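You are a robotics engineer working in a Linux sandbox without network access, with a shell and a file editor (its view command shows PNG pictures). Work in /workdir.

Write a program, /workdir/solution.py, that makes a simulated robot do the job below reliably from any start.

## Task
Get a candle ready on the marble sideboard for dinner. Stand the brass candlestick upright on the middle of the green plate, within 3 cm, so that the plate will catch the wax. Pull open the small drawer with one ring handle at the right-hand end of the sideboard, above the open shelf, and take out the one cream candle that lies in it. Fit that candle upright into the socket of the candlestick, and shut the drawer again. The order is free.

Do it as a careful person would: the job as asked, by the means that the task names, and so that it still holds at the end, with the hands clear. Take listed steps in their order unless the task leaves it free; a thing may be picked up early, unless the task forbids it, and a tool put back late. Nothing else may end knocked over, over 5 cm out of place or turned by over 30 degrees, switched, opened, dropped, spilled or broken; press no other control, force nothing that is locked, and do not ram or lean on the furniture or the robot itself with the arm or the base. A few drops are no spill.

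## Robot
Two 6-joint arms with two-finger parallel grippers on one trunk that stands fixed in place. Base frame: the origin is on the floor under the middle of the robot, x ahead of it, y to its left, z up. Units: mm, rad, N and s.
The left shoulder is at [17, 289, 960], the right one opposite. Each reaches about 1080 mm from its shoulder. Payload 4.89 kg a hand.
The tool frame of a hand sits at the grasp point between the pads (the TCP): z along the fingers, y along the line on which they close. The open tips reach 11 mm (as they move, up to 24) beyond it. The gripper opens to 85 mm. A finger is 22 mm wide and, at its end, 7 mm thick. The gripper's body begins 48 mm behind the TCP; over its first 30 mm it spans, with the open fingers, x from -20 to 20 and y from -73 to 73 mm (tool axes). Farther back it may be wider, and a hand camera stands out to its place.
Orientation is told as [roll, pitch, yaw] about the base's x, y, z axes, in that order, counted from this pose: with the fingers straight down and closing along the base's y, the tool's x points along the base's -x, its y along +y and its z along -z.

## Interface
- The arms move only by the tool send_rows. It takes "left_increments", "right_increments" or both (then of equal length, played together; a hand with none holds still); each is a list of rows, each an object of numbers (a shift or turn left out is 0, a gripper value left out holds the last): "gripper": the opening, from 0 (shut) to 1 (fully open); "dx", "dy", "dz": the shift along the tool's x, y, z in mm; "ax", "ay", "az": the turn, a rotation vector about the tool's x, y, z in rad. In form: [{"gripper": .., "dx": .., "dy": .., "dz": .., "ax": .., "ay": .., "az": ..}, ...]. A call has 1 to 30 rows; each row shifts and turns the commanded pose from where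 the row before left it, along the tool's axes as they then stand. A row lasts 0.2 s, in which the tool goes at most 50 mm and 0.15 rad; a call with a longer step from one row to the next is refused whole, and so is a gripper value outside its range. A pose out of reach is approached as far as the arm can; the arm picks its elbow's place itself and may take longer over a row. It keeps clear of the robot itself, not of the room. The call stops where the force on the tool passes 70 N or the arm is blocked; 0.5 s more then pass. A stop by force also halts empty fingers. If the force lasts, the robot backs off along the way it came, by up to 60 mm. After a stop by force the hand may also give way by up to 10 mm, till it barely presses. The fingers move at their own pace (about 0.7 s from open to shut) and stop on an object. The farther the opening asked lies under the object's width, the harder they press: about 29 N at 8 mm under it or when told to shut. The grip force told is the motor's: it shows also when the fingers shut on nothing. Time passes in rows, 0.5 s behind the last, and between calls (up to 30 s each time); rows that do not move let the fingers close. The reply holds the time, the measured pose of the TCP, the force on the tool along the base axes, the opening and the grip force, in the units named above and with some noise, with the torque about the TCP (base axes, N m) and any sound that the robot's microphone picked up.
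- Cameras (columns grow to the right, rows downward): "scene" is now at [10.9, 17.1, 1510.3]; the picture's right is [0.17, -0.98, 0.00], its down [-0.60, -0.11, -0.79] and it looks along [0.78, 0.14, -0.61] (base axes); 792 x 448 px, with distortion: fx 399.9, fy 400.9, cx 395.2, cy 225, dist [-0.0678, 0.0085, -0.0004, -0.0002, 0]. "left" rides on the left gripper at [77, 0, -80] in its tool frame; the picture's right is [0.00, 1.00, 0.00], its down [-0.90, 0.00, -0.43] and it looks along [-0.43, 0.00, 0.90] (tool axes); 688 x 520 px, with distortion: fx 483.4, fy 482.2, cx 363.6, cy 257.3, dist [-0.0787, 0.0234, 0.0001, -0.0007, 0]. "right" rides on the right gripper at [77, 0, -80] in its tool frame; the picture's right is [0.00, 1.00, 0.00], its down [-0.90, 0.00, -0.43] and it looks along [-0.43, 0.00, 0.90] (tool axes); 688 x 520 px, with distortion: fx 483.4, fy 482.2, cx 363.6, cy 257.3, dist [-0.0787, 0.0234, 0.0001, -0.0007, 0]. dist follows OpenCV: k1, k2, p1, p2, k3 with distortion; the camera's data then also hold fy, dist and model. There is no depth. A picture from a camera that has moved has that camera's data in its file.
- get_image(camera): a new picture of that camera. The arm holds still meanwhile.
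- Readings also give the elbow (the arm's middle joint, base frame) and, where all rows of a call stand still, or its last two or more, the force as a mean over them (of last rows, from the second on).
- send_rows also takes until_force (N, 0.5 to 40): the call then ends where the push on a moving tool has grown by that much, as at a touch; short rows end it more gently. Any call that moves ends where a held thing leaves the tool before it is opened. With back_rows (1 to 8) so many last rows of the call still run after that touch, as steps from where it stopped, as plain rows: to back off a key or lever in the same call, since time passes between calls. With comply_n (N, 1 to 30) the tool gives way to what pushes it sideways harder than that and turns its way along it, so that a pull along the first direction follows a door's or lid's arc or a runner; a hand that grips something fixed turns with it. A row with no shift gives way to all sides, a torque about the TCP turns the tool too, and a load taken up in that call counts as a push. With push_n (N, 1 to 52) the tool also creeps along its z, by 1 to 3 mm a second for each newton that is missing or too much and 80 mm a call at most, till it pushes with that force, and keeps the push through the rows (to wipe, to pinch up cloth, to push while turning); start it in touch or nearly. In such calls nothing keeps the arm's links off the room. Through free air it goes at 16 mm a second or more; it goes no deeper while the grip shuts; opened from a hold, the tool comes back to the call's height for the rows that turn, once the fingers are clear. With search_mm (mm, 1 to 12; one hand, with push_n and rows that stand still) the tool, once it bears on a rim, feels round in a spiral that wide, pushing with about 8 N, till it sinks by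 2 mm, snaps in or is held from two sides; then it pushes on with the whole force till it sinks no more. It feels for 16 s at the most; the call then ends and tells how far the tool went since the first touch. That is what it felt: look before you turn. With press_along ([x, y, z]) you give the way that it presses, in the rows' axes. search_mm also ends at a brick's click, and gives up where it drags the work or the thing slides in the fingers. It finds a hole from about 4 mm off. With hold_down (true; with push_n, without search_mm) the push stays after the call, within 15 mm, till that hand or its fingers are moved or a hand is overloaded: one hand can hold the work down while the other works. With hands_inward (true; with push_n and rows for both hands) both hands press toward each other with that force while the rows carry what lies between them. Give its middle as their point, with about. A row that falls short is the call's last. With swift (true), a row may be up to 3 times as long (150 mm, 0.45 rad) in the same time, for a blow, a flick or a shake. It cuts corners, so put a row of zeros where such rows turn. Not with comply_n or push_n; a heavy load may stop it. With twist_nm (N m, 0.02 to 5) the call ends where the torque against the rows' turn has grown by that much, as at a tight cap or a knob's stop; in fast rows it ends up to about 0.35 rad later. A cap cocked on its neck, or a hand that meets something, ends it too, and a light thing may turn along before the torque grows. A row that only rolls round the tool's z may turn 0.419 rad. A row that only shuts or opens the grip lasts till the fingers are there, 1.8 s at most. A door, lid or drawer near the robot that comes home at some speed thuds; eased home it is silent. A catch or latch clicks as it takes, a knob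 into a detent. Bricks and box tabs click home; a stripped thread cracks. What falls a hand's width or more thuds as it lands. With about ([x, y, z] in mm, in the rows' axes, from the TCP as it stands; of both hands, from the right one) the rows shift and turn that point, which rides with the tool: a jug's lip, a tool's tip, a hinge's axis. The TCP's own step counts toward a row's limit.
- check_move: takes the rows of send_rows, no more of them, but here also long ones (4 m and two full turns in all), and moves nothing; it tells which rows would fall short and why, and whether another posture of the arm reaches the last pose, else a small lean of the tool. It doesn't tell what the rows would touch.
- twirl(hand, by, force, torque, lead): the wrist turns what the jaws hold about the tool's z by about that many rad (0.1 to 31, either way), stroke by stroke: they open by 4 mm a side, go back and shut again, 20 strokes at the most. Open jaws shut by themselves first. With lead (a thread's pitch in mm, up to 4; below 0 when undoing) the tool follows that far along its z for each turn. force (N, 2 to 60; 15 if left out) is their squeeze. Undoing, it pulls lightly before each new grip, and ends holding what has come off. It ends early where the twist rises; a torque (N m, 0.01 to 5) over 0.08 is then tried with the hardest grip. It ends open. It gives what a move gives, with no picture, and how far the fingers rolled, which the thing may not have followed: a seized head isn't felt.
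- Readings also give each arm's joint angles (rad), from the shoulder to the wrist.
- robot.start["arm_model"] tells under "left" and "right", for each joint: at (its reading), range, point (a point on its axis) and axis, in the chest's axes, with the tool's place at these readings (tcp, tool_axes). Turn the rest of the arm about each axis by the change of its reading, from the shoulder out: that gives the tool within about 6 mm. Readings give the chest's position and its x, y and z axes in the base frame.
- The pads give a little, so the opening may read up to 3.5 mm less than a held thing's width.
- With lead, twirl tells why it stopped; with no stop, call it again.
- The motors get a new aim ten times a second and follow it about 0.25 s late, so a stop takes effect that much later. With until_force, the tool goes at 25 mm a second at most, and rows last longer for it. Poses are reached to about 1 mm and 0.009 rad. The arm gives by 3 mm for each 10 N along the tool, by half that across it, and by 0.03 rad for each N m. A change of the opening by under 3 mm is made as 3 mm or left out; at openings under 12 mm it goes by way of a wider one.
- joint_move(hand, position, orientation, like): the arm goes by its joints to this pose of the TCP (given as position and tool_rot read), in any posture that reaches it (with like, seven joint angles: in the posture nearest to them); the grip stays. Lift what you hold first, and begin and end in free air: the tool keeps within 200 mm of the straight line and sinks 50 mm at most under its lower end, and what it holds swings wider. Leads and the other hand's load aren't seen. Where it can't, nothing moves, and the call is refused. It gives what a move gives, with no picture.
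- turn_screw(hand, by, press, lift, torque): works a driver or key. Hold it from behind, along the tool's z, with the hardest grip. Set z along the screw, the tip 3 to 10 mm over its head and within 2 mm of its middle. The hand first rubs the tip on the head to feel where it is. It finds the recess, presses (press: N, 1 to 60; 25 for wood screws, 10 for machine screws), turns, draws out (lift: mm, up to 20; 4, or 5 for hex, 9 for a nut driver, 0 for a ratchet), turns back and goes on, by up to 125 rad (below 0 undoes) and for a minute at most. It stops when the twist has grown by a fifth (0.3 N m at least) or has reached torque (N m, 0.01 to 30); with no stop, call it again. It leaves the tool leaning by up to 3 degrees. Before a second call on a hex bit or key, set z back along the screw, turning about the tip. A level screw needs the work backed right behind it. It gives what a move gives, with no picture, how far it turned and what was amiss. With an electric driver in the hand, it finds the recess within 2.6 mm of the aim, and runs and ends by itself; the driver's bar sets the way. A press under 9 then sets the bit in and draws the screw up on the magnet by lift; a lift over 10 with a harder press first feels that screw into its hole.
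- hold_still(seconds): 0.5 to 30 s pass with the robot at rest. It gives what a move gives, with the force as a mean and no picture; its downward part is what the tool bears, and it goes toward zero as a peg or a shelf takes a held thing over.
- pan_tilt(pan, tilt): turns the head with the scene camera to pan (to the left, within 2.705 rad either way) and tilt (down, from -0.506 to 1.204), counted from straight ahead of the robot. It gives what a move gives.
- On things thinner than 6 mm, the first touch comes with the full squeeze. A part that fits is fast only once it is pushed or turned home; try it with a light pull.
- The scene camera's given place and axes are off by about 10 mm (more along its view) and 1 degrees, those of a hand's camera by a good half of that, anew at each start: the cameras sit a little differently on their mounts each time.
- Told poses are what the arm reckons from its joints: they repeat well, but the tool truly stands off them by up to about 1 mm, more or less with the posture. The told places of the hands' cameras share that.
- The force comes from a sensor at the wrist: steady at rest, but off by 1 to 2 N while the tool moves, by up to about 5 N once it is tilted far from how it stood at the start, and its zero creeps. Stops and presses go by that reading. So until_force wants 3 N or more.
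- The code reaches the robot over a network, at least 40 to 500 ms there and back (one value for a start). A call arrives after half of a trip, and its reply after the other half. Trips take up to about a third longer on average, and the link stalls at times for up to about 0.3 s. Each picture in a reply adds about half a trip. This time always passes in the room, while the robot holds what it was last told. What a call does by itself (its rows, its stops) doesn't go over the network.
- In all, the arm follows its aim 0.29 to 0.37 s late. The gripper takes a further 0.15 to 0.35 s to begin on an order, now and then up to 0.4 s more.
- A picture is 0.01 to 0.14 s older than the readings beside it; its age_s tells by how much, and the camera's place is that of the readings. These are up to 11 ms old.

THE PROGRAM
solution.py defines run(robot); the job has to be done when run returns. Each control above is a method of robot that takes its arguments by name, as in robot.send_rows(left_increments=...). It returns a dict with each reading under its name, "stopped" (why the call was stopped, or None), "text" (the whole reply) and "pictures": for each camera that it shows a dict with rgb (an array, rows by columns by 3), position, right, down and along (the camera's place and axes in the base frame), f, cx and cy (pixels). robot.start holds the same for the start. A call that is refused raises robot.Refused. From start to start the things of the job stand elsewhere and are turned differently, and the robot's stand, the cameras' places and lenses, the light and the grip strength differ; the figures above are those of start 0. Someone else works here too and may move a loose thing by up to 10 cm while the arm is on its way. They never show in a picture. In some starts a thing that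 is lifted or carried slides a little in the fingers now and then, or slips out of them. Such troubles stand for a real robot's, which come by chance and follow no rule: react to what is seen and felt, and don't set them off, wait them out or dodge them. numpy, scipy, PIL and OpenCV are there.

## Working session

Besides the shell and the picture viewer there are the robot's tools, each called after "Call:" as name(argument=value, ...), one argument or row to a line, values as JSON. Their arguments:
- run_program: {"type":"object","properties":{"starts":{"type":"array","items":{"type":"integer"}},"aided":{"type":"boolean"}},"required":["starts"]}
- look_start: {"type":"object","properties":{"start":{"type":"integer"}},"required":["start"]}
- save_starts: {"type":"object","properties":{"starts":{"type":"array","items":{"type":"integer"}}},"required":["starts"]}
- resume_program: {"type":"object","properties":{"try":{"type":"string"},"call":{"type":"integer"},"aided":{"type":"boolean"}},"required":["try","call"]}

Start 0 reads:
t: 0.0
left_position: [449.1, 152.9, 1241.6]
left_tool_rot: [0.0, -0.002, 0.0]
left_ft_force: [0.0, 0.0, 0.0]
left_moment: [0.0, 0.0, 0.0]
left_opening: 85.2
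left_grip_force: 0.1
left_joint angles: [0.314, -0.065, 0.0, 1.379, 1.316, 1.571, 0.314]
left_elbow: [32.1, 422.0, 1384.1]
right_position: [371.5, -111.2, 1276.0]
right_tool_rot: [0.0, 0.0, 0.0]
right_ft_force: [0.0, 0.0, 0.0]
right_moment: [0.0, 0.0, 0.0]
right_opening: 85.2
right_grip_force: 0.0
right_joint angles: [0.469, -0.119, 0.0, 1.335, 1.218, 1.571, 0.469]
right_elbow: [12.2, -436.9, 1382.0]
chest position: [-0.1, -0.0, 960.1]
chest axes: [[1.0, -0.0002, 0.0], [0.0002, 1.0, 0.0], [0.0, 0.0, 1.0]]
head pan, tilt: [0.175, 0.66]
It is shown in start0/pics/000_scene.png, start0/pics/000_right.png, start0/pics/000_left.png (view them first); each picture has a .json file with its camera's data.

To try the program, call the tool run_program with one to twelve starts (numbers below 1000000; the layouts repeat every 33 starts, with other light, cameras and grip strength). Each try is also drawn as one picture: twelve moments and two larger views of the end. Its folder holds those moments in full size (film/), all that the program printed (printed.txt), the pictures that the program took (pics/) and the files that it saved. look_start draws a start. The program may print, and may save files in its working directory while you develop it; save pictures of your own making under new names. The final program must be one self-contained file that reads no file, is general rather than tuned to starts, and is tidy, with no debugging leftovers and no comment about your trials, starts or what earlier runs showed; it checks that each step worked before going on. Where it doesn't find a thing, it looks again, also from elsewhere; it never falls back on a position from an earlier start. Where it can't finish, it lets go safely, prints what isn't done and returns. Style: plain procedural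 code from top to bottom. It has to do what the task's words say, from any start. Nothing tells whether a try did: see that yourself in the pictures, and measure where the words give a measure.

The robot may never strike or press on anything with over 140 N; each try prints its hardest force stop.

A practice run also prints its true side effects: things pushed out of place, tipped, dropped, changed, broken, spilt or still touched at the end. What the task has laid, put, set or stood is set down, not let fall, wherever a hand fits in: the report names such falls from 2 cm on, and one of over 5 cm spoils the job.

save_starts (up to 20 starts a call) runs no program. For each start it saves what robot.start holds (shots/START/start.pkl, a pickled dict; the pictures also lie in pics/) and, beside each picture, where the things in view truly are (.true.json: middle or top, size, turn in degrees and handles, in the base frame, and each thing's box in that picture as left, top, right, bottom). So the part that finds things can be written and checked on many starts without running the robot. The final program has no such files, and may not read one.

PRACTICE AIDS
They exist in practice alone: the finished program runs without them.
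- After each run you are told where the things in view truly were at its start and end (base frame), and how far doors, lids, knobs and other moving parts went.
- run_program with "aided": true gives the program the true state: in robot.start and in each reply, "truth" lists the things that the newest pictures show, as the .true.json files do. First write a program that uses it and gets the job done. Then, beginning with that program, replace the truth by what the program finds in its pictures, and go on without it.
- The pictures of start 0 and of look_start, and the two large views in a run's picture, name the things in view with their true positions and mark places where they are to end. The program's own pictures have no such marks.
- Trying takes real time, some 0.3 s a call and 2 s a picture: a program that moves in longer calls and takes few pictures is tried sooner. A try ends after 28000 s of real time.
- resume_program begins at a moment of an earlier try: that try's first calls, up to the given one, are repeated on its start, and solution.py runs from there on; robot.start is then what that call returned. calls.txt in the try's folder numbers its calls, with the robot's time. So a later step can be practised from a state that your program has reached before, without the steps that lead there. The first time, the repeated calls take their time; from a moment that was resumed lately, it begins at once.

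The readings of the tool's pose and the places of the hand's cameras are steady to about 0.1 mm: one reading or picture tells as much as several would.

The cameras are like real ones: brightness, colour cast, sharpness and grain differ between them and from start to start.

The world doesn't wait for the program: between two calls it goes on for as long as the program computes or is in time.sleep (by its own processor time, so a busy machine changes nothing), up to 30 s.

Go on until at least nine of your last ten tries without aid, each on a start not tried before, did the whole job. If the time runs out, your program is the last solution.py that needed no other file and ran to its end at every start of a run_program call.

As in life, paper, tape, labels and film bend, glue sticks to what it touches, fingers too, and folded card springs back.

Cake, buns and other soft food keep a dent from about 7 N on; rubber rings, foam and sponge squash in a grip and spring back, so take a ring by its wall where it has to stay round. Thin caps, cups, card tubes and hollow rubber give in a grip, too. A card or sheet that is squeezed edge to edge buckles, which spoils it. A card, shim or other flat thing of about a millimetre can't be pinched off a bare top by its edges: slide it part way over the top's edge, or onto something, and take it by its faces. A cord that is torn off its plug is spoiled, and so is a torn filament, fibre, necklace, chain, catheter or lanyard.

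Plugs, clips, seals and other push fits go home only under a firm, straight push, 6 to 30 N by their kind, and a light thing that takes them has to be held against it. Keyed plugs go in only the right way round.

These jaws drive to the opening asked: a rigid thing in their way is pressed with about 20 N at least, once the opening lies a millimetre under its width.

```bash
cd /workdir; ls -laR . | head -50; cat start0/pics/*.json; nproc; free -g; python3 -c "import cv2, scipy, numpy, sys; print(cv2.__version__, scipy.__version__, numpy.__version__, sys.version)"; pip list 2>/dev/null
```

```text
.:
total 16
drwxr-xr-x  4 agent agent 4096 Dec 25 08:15 .
drwxr-xr-x 22 root  root  4096 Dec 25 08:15 ..
drwxr-xr-x  2 agent agent 4096 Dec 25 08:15 pics
drwxr-xr-x  3 agent agent 4096 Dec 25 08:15 start0

./pics:
total 8
drwxr-xr-x 2 agent agent 4096 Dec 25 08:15 .
drwxr-xr-x 4 agent agent 4096 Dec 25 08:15 ..

./start0:
total 12
drwxr-xr-x 3 agent agent 4096 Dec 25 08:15 .
drwxr-xr-x 4 agent agent 4096 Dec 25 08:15 ..
drwxr-xr-x 2 agent agent 4096 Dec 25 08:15 pics

./start0/pics:
total 1396
drwxr-xr-x 2 agent agent   4096 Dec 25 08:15 .
drwxr-xr-x 3 agent agent   4096 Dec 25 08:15 ..
-rw-r--r-- 1 agent agent    271 Jan  1  1970 000_left.json
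-rw-r--r-- 1 agent agent 452307 Jan  1  1970 000_left.png
-rw-r--r-- 1 agent agent    273 Jan  1  1970 000_right.json
-rw-r--r-- 1 agent agent 404820 Jan  1  1970 000_right.png
-rw-r--r-- 1 agent agent    273 Jan  1  1970 000_scene.json
-rw-r--r-- 1 agent agent 545923 Jan  1  1970 000_scene.png
{"position": [370.2, 152.1, 1321.2], "right": [-0.0007, 1.0, -0.0003], "down": [0.9006, 0.0008, 0.4345], "along": [0.4345, -0.0, -0.9006], "f": 483.4, "cx": 363.6, "cy": 257.3, "fy": 482.2, "dist": [-0.0787, 0.0234, 0.0001, -0.0007, 0], "model": "radial", "age_s": 0.021}{"position": [294.3, -112.3, 1355.7], "right": [-0.0015, 1.0, 0.0005], "down": [0.9013, 0.0011, 0.4333], "along": [0.4333, 0.0011, -0.9013], "f": 483.4, "cx": 363.6, "cy": 257.3, "fy": 482.2, "dist": [-0.0787, 0.0234, 0.0001, -0.0007, 0], "model": "radial", "age_s": 0.054}{"position": [10.9, 17.1, 1510.3], "right": [0.1737, -0.9848, 0.0], "down": [-0.604, -0.1065, -0.7899], "along": [0.7779, 0.1372, -0.6133], "f": 399.9, "cx": 395.2, "cy": 225.0, "fy": 400.9, "dist": [-0.0678, 0.0085, -0.0004, -0.0002, 0], "model": "radial", "age_s": 0.028}2
               total        used        free      shared  buff/cache   available
Mem:               3           0           3           0           0           3
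Swap:              0           0           0
4.12.0 1.16.1 2.3.5 3.13.15 (main, Aug  5 2026, 12:25:43) [GCC 15.3.0]
```

View /workdir/start0/pics/000_scene.png

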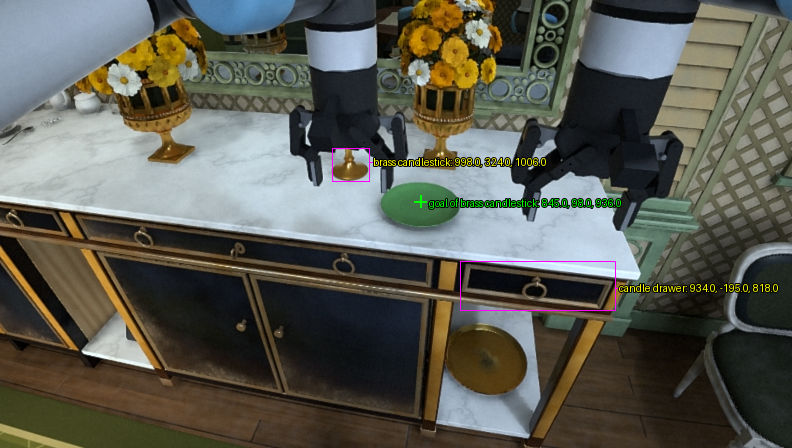

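View /workdir/start0/pics/000_right.png

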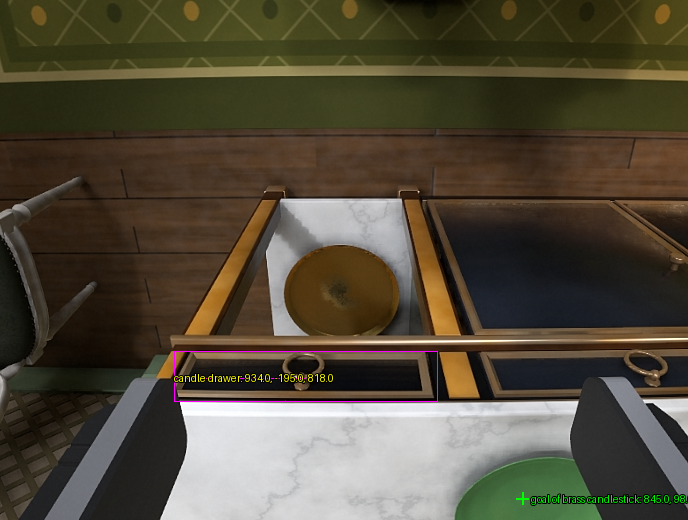

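View /workdir/start0/pics/000_left.png

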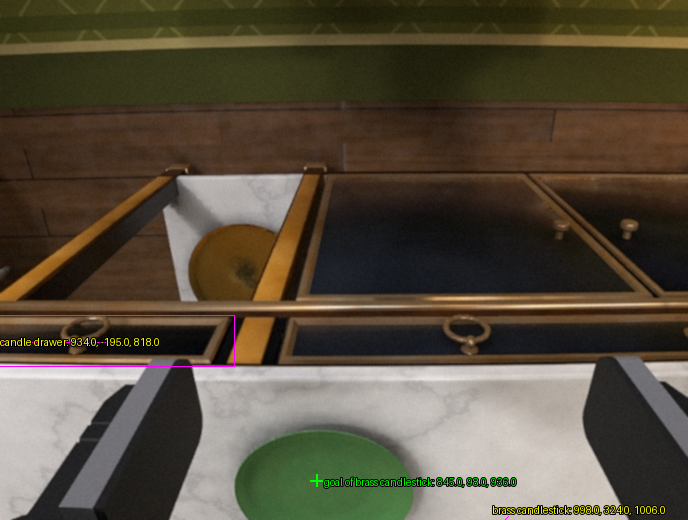

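Call:
save_starts(
  starts=[0,1,2,3,4,5,6,7,8,9,10,11,12,13,14,15,16,17,18,19],
)

```text
shots/0: start.pkl, pics/000_scene.true.json, pics/000_right.true.json, pics/000_left.true.json
shots/1: start.pkl, pics/000_scene.true.json, pics/000_right.true.json, pics/000_left.true.json
shots/2: start.pkl, pics/000_scene.true.json, pics/000_right.true.json, pics/000_left.true.json
shots/3: start.pkl, pics/000_scene.true.json, pics/000_right.true.json, pics/000_left.true.json
shots/4: start.pkl, pics/000_scene.true.json, pics/000_right.true.json, pics/000_left.true.json
shots/5: start.pkl, pics/000_scene.true.json, pics/000_right.true.json, pics/000_left.true.json
shots/6: start.pkl, pics/000_scene.true.json, pics/000_right.true.json, pics/000_left.true.json
shots/7: start.pkl, pics/000_scene.true.json, pics/000_right.true.json, pics/000_left.true.json
shots/8: start.pkl, pics/000_scene.true.json, pics/000_right.true.json, pics/000_left.true.json
shots/9: start.pkl, pics/000_scene.true.json, pics/000_right.true.json, pics/000_left.true.json
shots/10: start.pkl, pics/000_scene.true.json, pics/000_right.true.json, pics/000_left.true.json
shots/11: start.pkl, pics/000_scene.true.json, pics/000_right.true.json, pics/000_left.true.json
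shots/12: start.pkl, pics/000_scene.true.json, pics/000_right.true.json, pics/000_left.true.json
shots/13: start.pkl, pics/000_scene.true.json, pics/000_right.true.json, pics/000_left.true.json
shots/14: start.pkl, pics/000_scene.true.json, pics/000_right.true.json, pics/000_left.true.json
shots/15: start.pkl, pics/000_scene.true.json, pics/000_right.true.json, pics/000_left.true.json
shots/16: start.pkl, pics/000_scene.true.json, pics/000_right.true.json, pics/000_left.true.json
shots/17: start.pkl, pics/000_scene.true.json, pics/000_right.true.json, pics/000_left.true.json
shots/18: start.pkl, pics/000_scene.true.json, pics/000_right.true.json, pics/000_left.true.json
shots/19: start.pkl, pics/000_scene.true.json, pics/000_right.true.json, pics/000_left.true.json
```

Call:
look_start(
  start=1,
)

```text
t: 0.0
left_position: [358.5, 149.1, 1303.2]
left_tool_rot: [0.0, 0.0, 0.0]
left_ft_force: [0.0, 0.0, 0.0]
left_moment: [0.0, 0.0, 0.0]
left_opening: 85.0
left_grip_force: 0.0
left_joint angles: [0.398, -0.176, 0.0, 1.307, 1.131, 1.571, 0.398]
left_elbow: [-12.0, 443.0, 1378.1]
right_position: [365.0, -132.2, 1285.4]
right_tool_rot: [0.0, 0.0, -0.002]
right_ft_force: [0.0, 0.0, 0.0]
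right_moment: [0.0, 0.0, 0.0]
right_opening: 85.0
right_grip_force: 0.0
right_joint angles: [0.431, -0.155, 0.0, 1.34, 1.185, 1.571, 0.433]
right_elbow: [-2.9, -440.9, 1380.0]
chest position: [-0.0, 0.1, 960.1]
chest axes: [[1.0, -0.0002, 0.0], [0.0002, 1.0, 0.0], [0.0, 0.0, 1.0]]
head pan, tilt: [0.042, 0.799]
pictures: runs/002_start1/pics/000_scene.png, runs/002_start1/pics/000_right.png, runs/002_start1/pics/000_left.png
```

```bash
cd /workdir; ls shots/0 shots/0/pics; cat shots/0/pics/*.true.json; python3 -c "
import pickle
s=pickle.load(open('shots/0/start.pkl','rb'))
for k,v in s.items():
    if k=='pictures':
        for c,p in v.items(): print(c,{a:(b if a!='rgb' else b.shape) for a,b in p.items()})
    else: print(k,':',v)
"
```

```text
shots/0:
pics
start.pkl

shots/0/pics:
000_left.json
000_left.png
000_left.true.json
000_right.json
000_right.png
000_right.true.json
000_scene.json
000_scene.png
000_scene.true.json
{"time_s": 0.0, "things": [{"name": "candle drawer", "centre": [934.0, -195.0, 818.0], "handles": [[702.0, -195.0, 808.0]], "moves": "slides", "axis": [-1.0, 0.0, 0.0], "now": 0.0, "shut_open": [0.0, 400.0], "box": [-6, 315, 234, 366]}, {"name": "brass candlestick", "centre": [998.0, 324.0, 1006.0], "size": [108.0, 105.0, 152.0], "yaw": 37.0, "tilt": 0, "foot_top_z": [930.0, 1082.0], "box": [492, 533, 525, 536]}, {"name": "side plate", "top": [845.0, 98.0, 936.0], "size": [117.0, 117.0], "yaw": -1.0}]}{"time_s": 0.0, "things": [{"name": "candle drawer", "centre": [934.0, -195.0, 818.0], "handles": [[702.0, -195.0, 808.0]], "moves": "slides", "axis": [-1.0, 0.0, 0.0], "now": 0.0, "shut_open": [0.0, 400.0], "box": [174, 351, 437, 401]}, {"name": "brass candlestick", "centre": [998.0, 324.0, 1006.0], "size": [108.0, 105.0, 152.0], "yaw": 37.0, "tilt":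 0, "foot_top_z": [930.0, 1082.0]}, {"name": "side plate", "top": [845.0, 98.0, 936.0], "size": [117.0, 117.0], "yaw": -1.0}]}{"time_s": 0.0, "things": [{"name": "candle drawer", "centre": [934.0, -195.0, 818.0], "handles": [[702.0, -195.0, 808.0]], "moves": "slides", "axis": [-1.0, 0.0, 0.0], "now": 0.0, "shut_open": [0.0, 400.0], "box": [460, 261, 615, 310]}, {"name": "brass candlestick", "centre": [998.0, 324.0, 1006.0], "size": [108.0, 105.0, 152.0], "yaw": 37.0, "tilt": 0, "foot_top_z": [930.0, 1082.0], "box": [332, 148, 369, 181]}, {"name": "side plate", "top": [845.0, 98.0, 936.0], "size": [117.0, 117.0], "yaw": -1.0}]}stopped : None
text : t: 0.0
left_position: [449.1, 152.9, 1241.6]
left_tool_rot: [0.0, -0.002, 0.0]
left_ft_force: [0.0, 0.0, 0.0]
left_moment: [0.0, 0.0, 0.0]
left_opening: 85.2
left_grip_force: 0.1
left_joint angles: [0.314, -0.065, 0.0, 1.379, 1.316, 1.571, 0.314]
left_elbow: [32.1, 422.0, 1384.1]
right_position: [371.5, -111.2, 1276.0]
right_tool_rot: [0.0, 0.0, 0.0]
right_ft_force: [0.0, 0.0, 0.0]
right_moment: [0.0, 0.0, 0.0]
right_opening: 85.2
right_grip_force: 0.0
right_joint angles: [0.469, -0.119, 0.0, 1.335, 1.218, 1.571, 0.469]
right_elbow: [12.2, -436.9, 1382.0]
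chest position: [-0.1, -0.0, 960.1]
chest axes: [[1.0, -0.0002, 0.0], [0.0002, 1.0, 0.0], [0.0, 0.0, 1.0]]
head pan, tilt: [0.175, 0.66]
t : 0.0
left_position : [449.1, 152.9, 1241.6]
left_tool_rot : [0.0, -0.002, 0.0]
left_ft_force : [0.0, 0.0, 0.0]
left_moment : [0.0, 0.0, 0.0]
left_opening : 85.2
left_grip_force : 0.1
left_joint angles : [0.314, -0.065, 0.0, 1.379, 1.316, 1.571, 0.314]
left_elbow : [32.1, 422.0, 1384.1]
right_position : [371.5, -111.2, 1276.0]
right_tool_rot : [0.0, 0.0, 0.0]
right_ft_force : [0.0, 0.0, 0.0]
right_moment : [0.0, 0.0, 0.0]
right_opening : 85.2
right_grip_force : 0.0
right_joint angles : [0.469, -0.119, 0.0, 1.335, 1.218, 1.571, 0.469]
right_elbow : [12.2, -436.9, 1382.0]
chest position : [-0.1, -0.0, 960.1]
chest axes : [[1.0, -0.0002, 0.0], [0.0002, 1.0, 0.0], [0.0, 0.0, 1.0]]
head pan, tilt : [0.175, 0.66]
scene {'position': array([  10.9,   17.1, 1510.3]), 'right': array([ 0.1737, -0.9848,  0.    ]), 'down': array([-0.604 , -0.1065, -0.7899]), 'along': array([ 0.7779,  0.1372, -0.6133]), 'f': 399.9, 'cx': 395.2, 'cy': 225.0, 'fy': 400.9, 'dist': array([-0.0678,  0.0085, -0.0004, -0.0002,  0.    ]), 'model': 'radial', 'age_s': 0.028, 'rgb': (448, 792, 3)}
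right {'position': array([ 294.3, -112.3, 1355.7]), 'right': array([-1.5e-03,  1.0e+00,  5.0e-04]), 'down': array([0.9013, 0.0011, 0.4333]), 'along': array([ 0.4333,  0.0011, -0.9013]), 'f': 483.4, 'cx': 363.6, 'cy': 257.3, 'fy': 482.2, 'dist': array([-0.0787,  0.0234,  0.0001, -0.0007,  0.    ]), 'model': 'radial', 'age_s': 0.054, 'rgb': (520, 688, 3)}
left {'position': array([ 370.2,  152.1, 1321.2]), 'right': array([-7.e-04,  1.e+00, -3.e-04]), 'down': array([9.006e-01, 8.000e-04, 4.345e-01]), 'along': array([ 0.4345, -0.    , -0.9006]), 'f': 483.4, 'cx': 363.6, 'cy': 257.3, 'fy': 482.2, 'dist': array([-0.0787,  0.0234,  0.0001, -0.0007,  0.    ]), 'model': 'radial', 'age_s': 0.021, 'rgb': (520, 688, 3)}
arm_model : {'left': {'at': [0.31346, -0.06475, 0.0, 1.37968, 1.31668, 1.57115, 0.31364], 'range': [[-2.96706, 2.96706], [-1.65806, 1.95477], [0.0, 0.0], [0.03491, 2.86234], [-1.15192, 4.76475], [-2.96706, 2.96706], [-3.05433, 3.05433]], 'point': [[60.0, 420.0, 0.0], [17.4, 288.7, 0.0], [17.4, 288.7, 0.0], [31.7, 421.8, 424.1], [392.5, 304.9, 523.3], [353.3, 184.1, 523.3], [448.6, 153.2, 423.5]], 'axis': [[0.0, 0.0, -1.0], [0.3084, 0.9513, 0.0], [0.0, 0.0, 0.0], [0.3084, 0.9513, 0.0], [-0.3084, -0.9513, 0.0], [0.9513, -0.3084, 0.0017], [-0.0017, 0.0002, 1.0]], 'slides': [False, False, False, False, False, False, False], 'tcp': [448.9, 153.2, 281.5], 'tool_axes': [[-1.0, -0.0002, -0.0017], [-0.0002, 1.0, -0.0002], [0.0017, -0.0002, -1.0]]}, 'right': {'at': [0.47037, -0.11851, 0.0, 1.33535, 1.21754, 1.57062, 0.46949], 'range': [[-2.96706, 2.96706], [-1.65806, 1.95477], [0.0, 0.0], [0.03491, 2.86234], [-1.15192, 4.76475], [-2.96706, 2.96706], [-3.05433, 3.05433]], 'point': [[60.0, -420.0, 0.0], [-2.5, -297.0, 0.0], [-2.5, -297.0, 0.0], [12.0, -436.5, 422.0], [339.8, -269.9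, 557.9], [282.3, -156.7, 557.9], [371.5, -111.3, 457.9]], 'axis': [[0.0, 0.0, 1.0], [-0.4532, 0.8914, 0.0], [0.0, 0.0, 0.0], [-0.4532, 0.8914, 0.0], [0.4532, -0.8914, 0.0], [-0.8914, -0.4532, -0.0007], [0.0005, 0.0005, -1.0]], 'slides': [False, False, False, False, False, False, False], 'tcp': [371.5, -111.2, 315.9], 'tool_axes': [[-1.0, -0.0009, -0.0005], [-0.0009, 1.0, 0.0005], [0.0005, 0.0005, -1.0]]}}
```

Call:
save_starts(
  starts=[20,21,22,23,24,25,26,27,28,29,30,31,32],
)

```text
shots/20: start.pkl, pics/000_scene.true.json, pics/000_right.true.json, pics/000_left.true.json
shots/21: start.pkl, pics/000_scene.true.json, pics/000_right.true.json, pics/000_left.true.json
shots/22: start.pkl, pics/000_scene.true.json, pics/000_right.true.json, pics/000_left.true.json
shots/23: start.pkl, pics/000_scene.true.json, pics/000_right.true.json, pics/000_left.true.json
shots/24: start.pkl, pics/000_scene.true.json, pics/000_right.true.json, pics/000_left.true.json
shots/25: start.pkl, pics/000_scene.true.json, pics/000_right.true.json, pics/000_left.true.json
shots/26: start.pkl, pics/000_scene.true.json, pics/000_right.true.json, pics/000_left.true.json
shots/27: start.pkl, pics/000_scene.true.json, pics/000_right.true.json, pics/000_left.true.json
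shots/28: start.pkl, pics/000_scene.true.json, pics/000_right.true.json, pics/000_left.true.json
shots/29: start.pkl, pics/000_scene.true.json, pics/000_right.true.json, pics/000_left.true.json
shots/30: start.pkl, pics/000_scene.true.json, pics/000_right.true.json, pics/000_left.true.json
shots/31: start.pkl, pics/000_scene.true.json, pics/000_right.true.json, pics/000_left.true.json
shots/32: start.pkl, pics/000_scene.true.json, pics/000_right.true.json, pics/000_left.true.json
```

View /workdir/runs/002_start1/pics/000_scene.png

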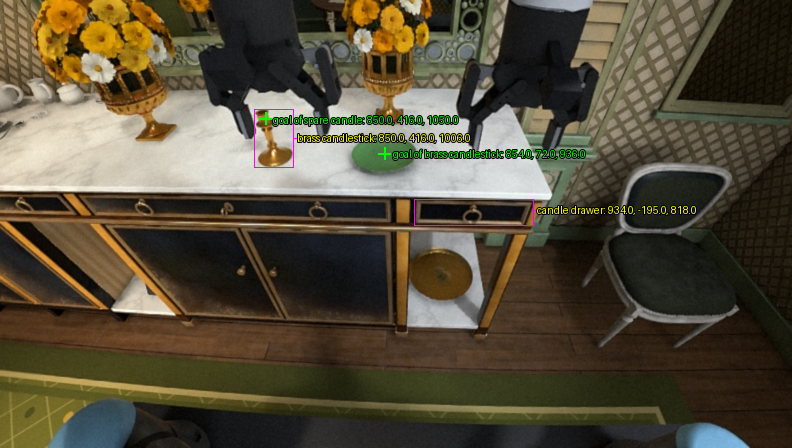

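```bash
cd /workdir; python3 -c "
import pickle,json,numpy as np,cv2
ims=[]
for i in range(33):
    s=pickle.load(open(f'shots/{i}/start.pkl','rb'))
    T={}
    for c in ['scene','left','right']:
        for t in json.load(open(f'shots/{i}/pics/000_{c}.true.json'))['things']: T[t['name']]=t
    d=T.get('candle drawer',{});c=T.get('brass candlestick',{});p=T.get('side plate',{})
    print(i,d.get('centre'),d.get('handles'),d.get('axis'),'|',c.get('centre'),c.get('size'),c.get('yaw'),c.get('foot_top_z'),'|',p.get('top'),p.get('size'),[k for k in T if k not in('candle drawer','brass candlestick','side plate')], s['chest position'],s['head pan, tilt'],s['left_position'],s['right_position'])
    ims.append(cv2.resize(s['pictures']['scene']['rgb'][:,:,::-1],(528,299),interpolation=cv2.INTER_AREA))
ims+= [ims[0]*0]*3
import os; os.makedirs('dev',exist_ok=True)
cv2.imwrite('dev/sheet0.png',np.vstack([np.hstack(ims[r*3:r*3+3]) for r in range(4)]))
cv2.imwrite('dev/sheet1.png',np.vstack([np.hstack(ims[r*3:r*3+3]) for r in range(4,8)]))
cv2.imwrite('dev/sheet2.png',np.vstack([np.hstack(ims[r*3:r*3+3]) for r in range(8,11)]))
"
```

```text
0 [934.0, -195.0, 818.0] [[702.0, -195.0, 808.0]] [-1.0, 0.0, 0.0] | [998.0, 324.0, 1006.0] [108.0, 105.0, 152.0] 37.0 [930.0, 1082.0] | [845.0, 98.0, 936.0] [117.0, 117.0] [] [-0.1, -0.0, 960.1] [0.175, 0.66] [449.1, 152.9, 1241.6] [371.5, -111.2, 1276.0]
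1 [934.0, -195.0, 818.0] [[702.0, -195.0, 808.0]] [-1.0, 0.0, 0.0] | [850.0, 416.0, 1006.0] [108.0, 105.0, 152.0] -58.0 [930.0, 1082.0] | [854.0, 72.0, 936.0] [117.0, 117.0] ['candlestick socket'] [-0.0, 0.1, 960.1] [0.042, 0.799] [358.5, 149.1, 1303.2] [365.0, -132.2, 1285.4]
2 [1034.0, -195.0, 818.0] [[802.0, -195.0, 808.0]] [-1.0, 0.0, 0.0] | [1040.0, 290.0, 1006.0] [108.0, 105.0, 152.0] -104.0 [930.0, 1082.0] | [952.0, -201.0, 936.0] [117.0, 117.0] [] [0.1, 0.2, 960.0] [-0.208, 0.609] [442.6, 170.0, 1241.3] [432.5, -195.0, 1241.4]
3 [984.0, -245.0, 818.0] [[752.0, -245.0, 808.0]] [-1.0, 0.0, 0.0] | [978.0, 272.0, 1006.0] [108.0, 105.0, 152.0] -42.0 [930.0, 1082.0] | [841.0, -100.0, 936.0] [117.0, 117.0] ['candlestick socket'] [-0.0, 0.0, 959.9] [-0.075, 0.578] [376.2, 94.5, 1301.7] [352.8, -161.4, 1284.9]
4 [1034.0, -195.0, 818.0] [[802.0, -195.0, 808.0]] [-1.0, 0.0, 0.0] | [886.0, 389.0, 1006.0] [108.0, 105.0, 152.0] -152.0 [930.0, 1082.0] | [913.0, -94.0, 936.0] [117.0, 117.0] [] [0.1, -0.1, 960.0] [0.037, 0.812] [366.7, 127.2, 1262.8] [445.1, -164.7, 1241.4]
5 [984.0, -245.0, 818.0] [[752.0, -245.0, 808.0]] [-1.0, 0.0, 0.0] | [884.0, 263.0, 1006.0] [108.0, 105.0, 152.0] 128.0 [930.0, 1082.0] | [898.0, -154.0, 936.0] [117.0, 117.0] [] [-0.1, 0.1, 959.8] [0.187, 0.761] [360.7, 143.7, 1271.6] [346.8, -175.0, 1303.0]
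6 [934.0, -145.0, 818.0] [[702.0, -145.0, 808.0]] [-1.0, 0.0, 0.0] | [768.0, 483.0, 1006.0] [108.0, 105.0, 152.0] 127.0 [930.0, 1082.0] | [798.0, -21.0, 936.0] [117.0, 117.0] ['candlestick socket'] [-0.1, -0.1, 959.9] [0.15, 0.813] [318.4, 221.8, 1332.2] [374.1, -103.6, 1264.0]
7 [984.0, -195.0, 818.0] [[752.0, -195.0, 808.0]] [-1.0, 0.0, 0.0] | [869.0, 360.0, 1006.0] [108.0, 105.0, 152.0] 24.0 [930.0, 1082.0] | [843.0, -91.0, 936.0] [117.0, 117.0] ['candlestick socket'] [0.1, 0.1, 960.0] [0.054, 0.693] [360.1, 144.4, 1270.9] [345.2, -177.8, 1297.0]
8 [984.0, -195.0, 818.0] [[752.0, -195.0, 808.0]] [-1.0, 0.0, 0.0] | [936.0, 338.0, 1006.0] [108.0, 105.0, 152.0] 173.0 [930.0, 1082.0] | [830.0, -46.0, 936.0] [117.0, 117.0] [] [-0.2, -0.0, 960.1] [0.045, 0.611] [447.7, 156.4, 1241.2] [363.4, -136.1, 1306.0]
9 [984.0, -145.0, 818.0] [[752.0, -145.0, 808.0]] [-1.0, 0.0, 0.0] | [878.0, 168.0, 1006.0] [108.0, 105.0, 152.0] 62.0 [930.0, 1082.0] | [909.0, -73.0, 936.0] [117.0, 117.0] ['candlestick socket'] [-0.1, 0.1, 959.8] [-0.056, 0.661] [353.2, 160.2, 1325.8] [429.7, -200.1, 1241.3]
10 [984.0, -195.0, 818.0] [[752.0, -195.0, 808.0]] [-1.0, 0.0, 0.0] | [872.0, 295.0, 1006.0] [108.0, 105.0, 152.0] -18.0 [930.0, 1082.0] | [898.0, 11.0, 936.0] [117.0, 117.0] [] [0.1, 0.2, 959.9] [-0.236, 0.733] [440.0, 177.8, 1240.8] [343.6, -178.8, 1333.2]
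11 [934.0, -145.0, 818.0] [[702.0, -145.0, 808.0]] [-1.0, 0.0, 0.0] | [772.0, 231.0, 1006.0] [108.0, 105.0, 152.0] 101.0 [930.0, 1082.0] | [895.0, 25.0, 936.0] [117.0, 117.0] ['candlestick socket'] [0.1, 0.0, 960.2] [0.101, 0.717] [362.1, 139.4, 1271.8] [369.2, -120.1, 1265.4]
12 [984.0, -245.0, 818.0] [[752.0, -245.0, 808.0]] [-1.0, 0.0, 0.0] | [929.0, 294.0, 1006.0] [108.0, 105.0, 152.0] -179.0 [930.0, 1082.0] | [918.0, -8.0, 936.0] [117.0, 117.0] [] [0.1, -0.0, 959.9] [-0.038, 0.77] [439.1, 178.7, 1240.9] [433.0, -193.0, 1240.7]
13 [1034.0, -145.0, 818.0] [[802.0, -145.0, 808.0]] [-1.0, 0.0, 0.0] | [1012.0, 251.0, 1006.0] [108.0, 105.0, 152.0] 1.0 [930.0, 1082.0] | [964.0, -59.0, 936.0] [117.0, 117.0] ['candlestick socket'] [-0.1, -0.1, 959.9] [-0.03, 0.733] [350.9, 165.0, 1310.3] [497.3, -257.5, 1241.2]
14 [934.0, -195.0, 818.0] [[702.0, -195.0, 808.0]] [-1.0, 0.0, 0.0] | [934.0, 183.0, 1006.0] [108.0, 105.0, 152.0] 82.0 [930.0, 1082.0] | [907.0, -33.0, 936.0] [117.0, 117.0] ['candlestick socket'] [-0.1, 0.1, 959.9] [0.012, 0.768] [363.2, 138.7, 1327.2] [351.0, -165.2, 1308.5]
15 [833.0, 629.0, 818.0] [[669.0, 465.0, 808.0]] [-0.71, -0.71, 0.0] | [415.0, 809.0, 1006.0] [108.0, 105.0, 152.0] 3.0 [930.0, 1082.0] | [746.0, 630.0, 936.0] [117.0, 117.0] ['candlestick socket'] [-0.2, 0.0, 960.1] [1.009, 0.77] [272.9, 387.5, 1359.9] [380.7, 73.8, 1240.0]
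16 [763.0, 558.0, 818.0] [[599.0, 394.0, 808.0]] [-0.71, -0.71, 0.0] | [412.0, 848.0, 1006.0] [108.0, 105.0, 152.0] -1.0 [930.0, 1082.0] | [589.0, 612.0, 936.0] [117.0, 117.0] ['candlestick socket'] [0.1, 0.0, 960.3] [0.803, 0.668] [315.4, 463.1, 1314.6] [387.9, 1.6, 1289.6]
17 [984.0, -195.0, 818.0] [[752.0, -195.0, 808.0]] [-1.0, 0.0, 0.0] | [953.0, 255.0, 1006.0] [108.0, 105.0, 152.0] -39.0 [930.0, 1082.0] | [904.0, -35.0, 936.0] [117.0, 117.0] ['candlestick socket'] [0.0, -0.1, 960.0] [0.117, 0.627] [368.3, 122.4, 1322.3] [365.0, -135.0, 1264.1]
18 [984.0, -145.0, 818.0] [[752.0, -145.0, 808.0]] [-1.0, 0.0, 0.0] | [971.0, 431.0, 1006.0] [108.0, 105.0, 152.0] 59.0 [930.0, 1082.0] | [843.0, 240.0, 936.0] [117.0, 117.0] ['candlestick socket'] [0.0, -0.0, 960.0] [0.122, 0.761] [457.3, 323.9, 1278.2] [380.4, -76.9, 1291.8]
19 [984.0, -195.0, 818.0] [[752.0, -195.0, 808.0]] [-1.0, 0.0, 0.0] | [911.0, 329.0, 1006.0] [108.0, 105.0, 152.0] -86.0 [930.0, 1082.0] | [892.0, -62.0, 936.0] [117.0, 117.0] [] [-0.0, 0.1, 960.0] [0.007, 0.796] [342.8, 180.8, 1318.8] [360.8, -143.0, 1293.7]
20 [934.0, -145.0, 818.0] [[702.0, -145.0, 808.0]] [-1.0, 0.0, 0.0] | [817.0, 251.0, 1006.0] [108.0, 105.0, 152.0] -1.0 [930.0, 1082.0] | [811.0, -83.0, 936.0] [117.0, 117.0] ['candlestick socket'] [0.0, 0.1, 960.0] [0.293, 0.665] [343.6, 179.7, 1317.5] [425.6, -207.7, 1240.9]
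21 [833.0, 487.0, 818.0] [[670.0, 323.0, 808.0]] [-0.71, -0.71, 0.0] | [468.0, 703.0, 1006.0] [108.0, 105.0, 152.0] -109.0 [930.0, 1082.0] | [687.0, 580.0, 936.0] [117.0, 117.0] ['candlestick socket'] [-0.1, -0.1, 959.9] [0.932, 0.819] [359.1, 430.4, 1277.0] [382.6, 62.8, 1298.9]
22 [984.0, -195.0, 818.0] [[752.0, -195.0, 808.0]] [-1.0, 0.0, 0.0] | [951.0, 184.0, 1006.0] [108.0, 105.0, 152.0] -73.0 [930.0, 1082.0] | [866.0, -44.0, 936.0] [117.0, 117.0] ['candlestick socket'] [-0.2, 0.2, 959.9] [-0.143, 0.637] [441.3, 173.3, 1241.0] [427.7, -204.4, 1272.7]
23 [798.0, 593.0, 818.0] [[634.0, 429.0, 808.0]] [-0.71, -0.71, 0.0] | [314.0, 863.0, 1006.0] [108.0, 105.0, 152.0] 62.0 [930.0, 1082.0] | [602.0, 581.0, 936.0] [117.0, 117.0] ['candlestick socket'] [0.0, -0.0, 959.9] [0.689, 0.864] [368.8, 422.2, 1310.6] [386.4, 35.4, 1290.9]
24 [934.0, -195.0, 818.0] [[702.0, -195.0, 808.0]] [-1.0, 0.0, 0.0] | [989.0, 360.0, 1006.0] [108.0, 105.0, 152.0] 131.0 [930.0, 1082.0] | [801.0, -67.0, 936.0] [117.0, 117.0] [] [0.1, 0.1, 960.2] [-0.045, 0.752] [365.6, 131.1, 1263.3] [449.9, -150.5, 1241.0]
25 [984.0, -145.0, 818.0] [[752.0, -145.0, 808.0]] [-1.0, 0.0, 0.0] | [963.0, 378.0, 1006.0] [108.0, 105.0, 152.0] -31.0 [930.0, 1082.0] | [930.0, -151.0, 936.0] [117.0, 117.0] ['candlestick socket'] [0.2, 0.0, 960.0] [-0.079, 0.639] [492.6, 267.4, 1241.2] [368.7, -121.5, 1325.2]
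26 [984.0, -195.0, 818.0] [[752.0, -195.0, 808.0]] [-1.0, 0.0, 0.0] | [948.0, 87.0, 1006.0] [108.0, 105.0, 152.0] -99.0 [930.0, 1082.0] | [876.0, -165.0, 936.0] [117.0, 117.0] ['candlestick socket'] [-0.0, 0.2, 960.0] [-0.175, 0.623] [447.8, 156.7, 1240.7] [430.1, -200.2, 1241.2]
27 [763.0, 558.0, 818.0] [[599.0, 394.0, 808.0]] [-0.71, -0.71, 0.0] | [258.0, 903.0, 1006.0] [108.0, 105.0, 152.0] 29.0 [930.0, 1082.0] | [602.0, 642.0, 936.0] [117.0, 117.0] ['candlestick socket'] [-0.1, 0.0, 960.0] [0.974, 0.796] [296.7, 369.8, 1355.1] [387.2, 19.7, 1300.0]
28 [984.0, -145.0, 818.0] [[752.0, -145.0, 808.0]] [-1.0, 0.0, 0.0] | [875.0, 358.0, 1006.0] [108.0, 105.0, 152.0] 142.0 [930.0, 1082.0] | [979.0, -98.0, 936.0] [117.0, 117.0] ['candlestick socket'] [-0.0, 0.0, 960.0] [0.141, 0.744] [363.4, 135.1, 1274.4] [352.3, -162.5, 1335.3]
29 [984.0, -195.0, 818.0] [[752.0, -195.0, 808.0]] [-1.0, 0.0, 0.0] | [940.0, 330.0, 1006.0] [108.0, 105.0, 152.0] 106.0 [930.0, 1082.0] | [903.0, -105.0, 936.0] [117.0, 117.0] [] [0.1, 0.0, 960.0] [0.136, 0.611] [453.3, 139.6, 1241.2] [439.5, -177.1, 1240.3]
30 [984.0, -145.0, 818.0] [[752.0, -145.0, 808.0]] [-1.0, 0.0, 0.0] | [785.0, 90.0, 1006.0] [108.0, 105.0, 152.0] 95.0 [930.0, 1082.0] | [959.0, -147.0, 936.0] [117.0, 117.0] ['candlestick socket'] [0.1, -0.0, 959.8] [0.124, 0.599] [379.6, 80.5, 1269.0] [489.0, -274.9, 1241.3]
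31 [798.0, 593.0, 818.0] [[634.0, 429.0, 808.0]] [-0.71, -0.71, 0.0] | [477.0, 908.0, 1006.0] [108.0, 105.0, 152.0] 4.0 [930.0, 1082.0] | [692.0, 489.0, 936.0] [117.0, 117.0] ['candlestick socket'] [0.1, 0.2, 960.1] [0.862, 0.778] [385.6, 407.9, 1305.0] [387.0, 29.7, 1291.3]
32 [984.0, -195.0, 818.0] [[752.0, -195.0, 808.0]] [-1.0, 0.0, 0.0] | [1015.0, 335.0, 1006.0] [108.0, 105.0, 152.0] -115.0 [930.0, 1082.0] | [867.0, -64.0, 936.0] [117.0, 117.0] ['candlestick socket'] [0.1, -0.2, 959.9] [-0.103, 0.773] [347.4, 172.7, 1340.2] [364.1, -132.7, 1312.0]
```

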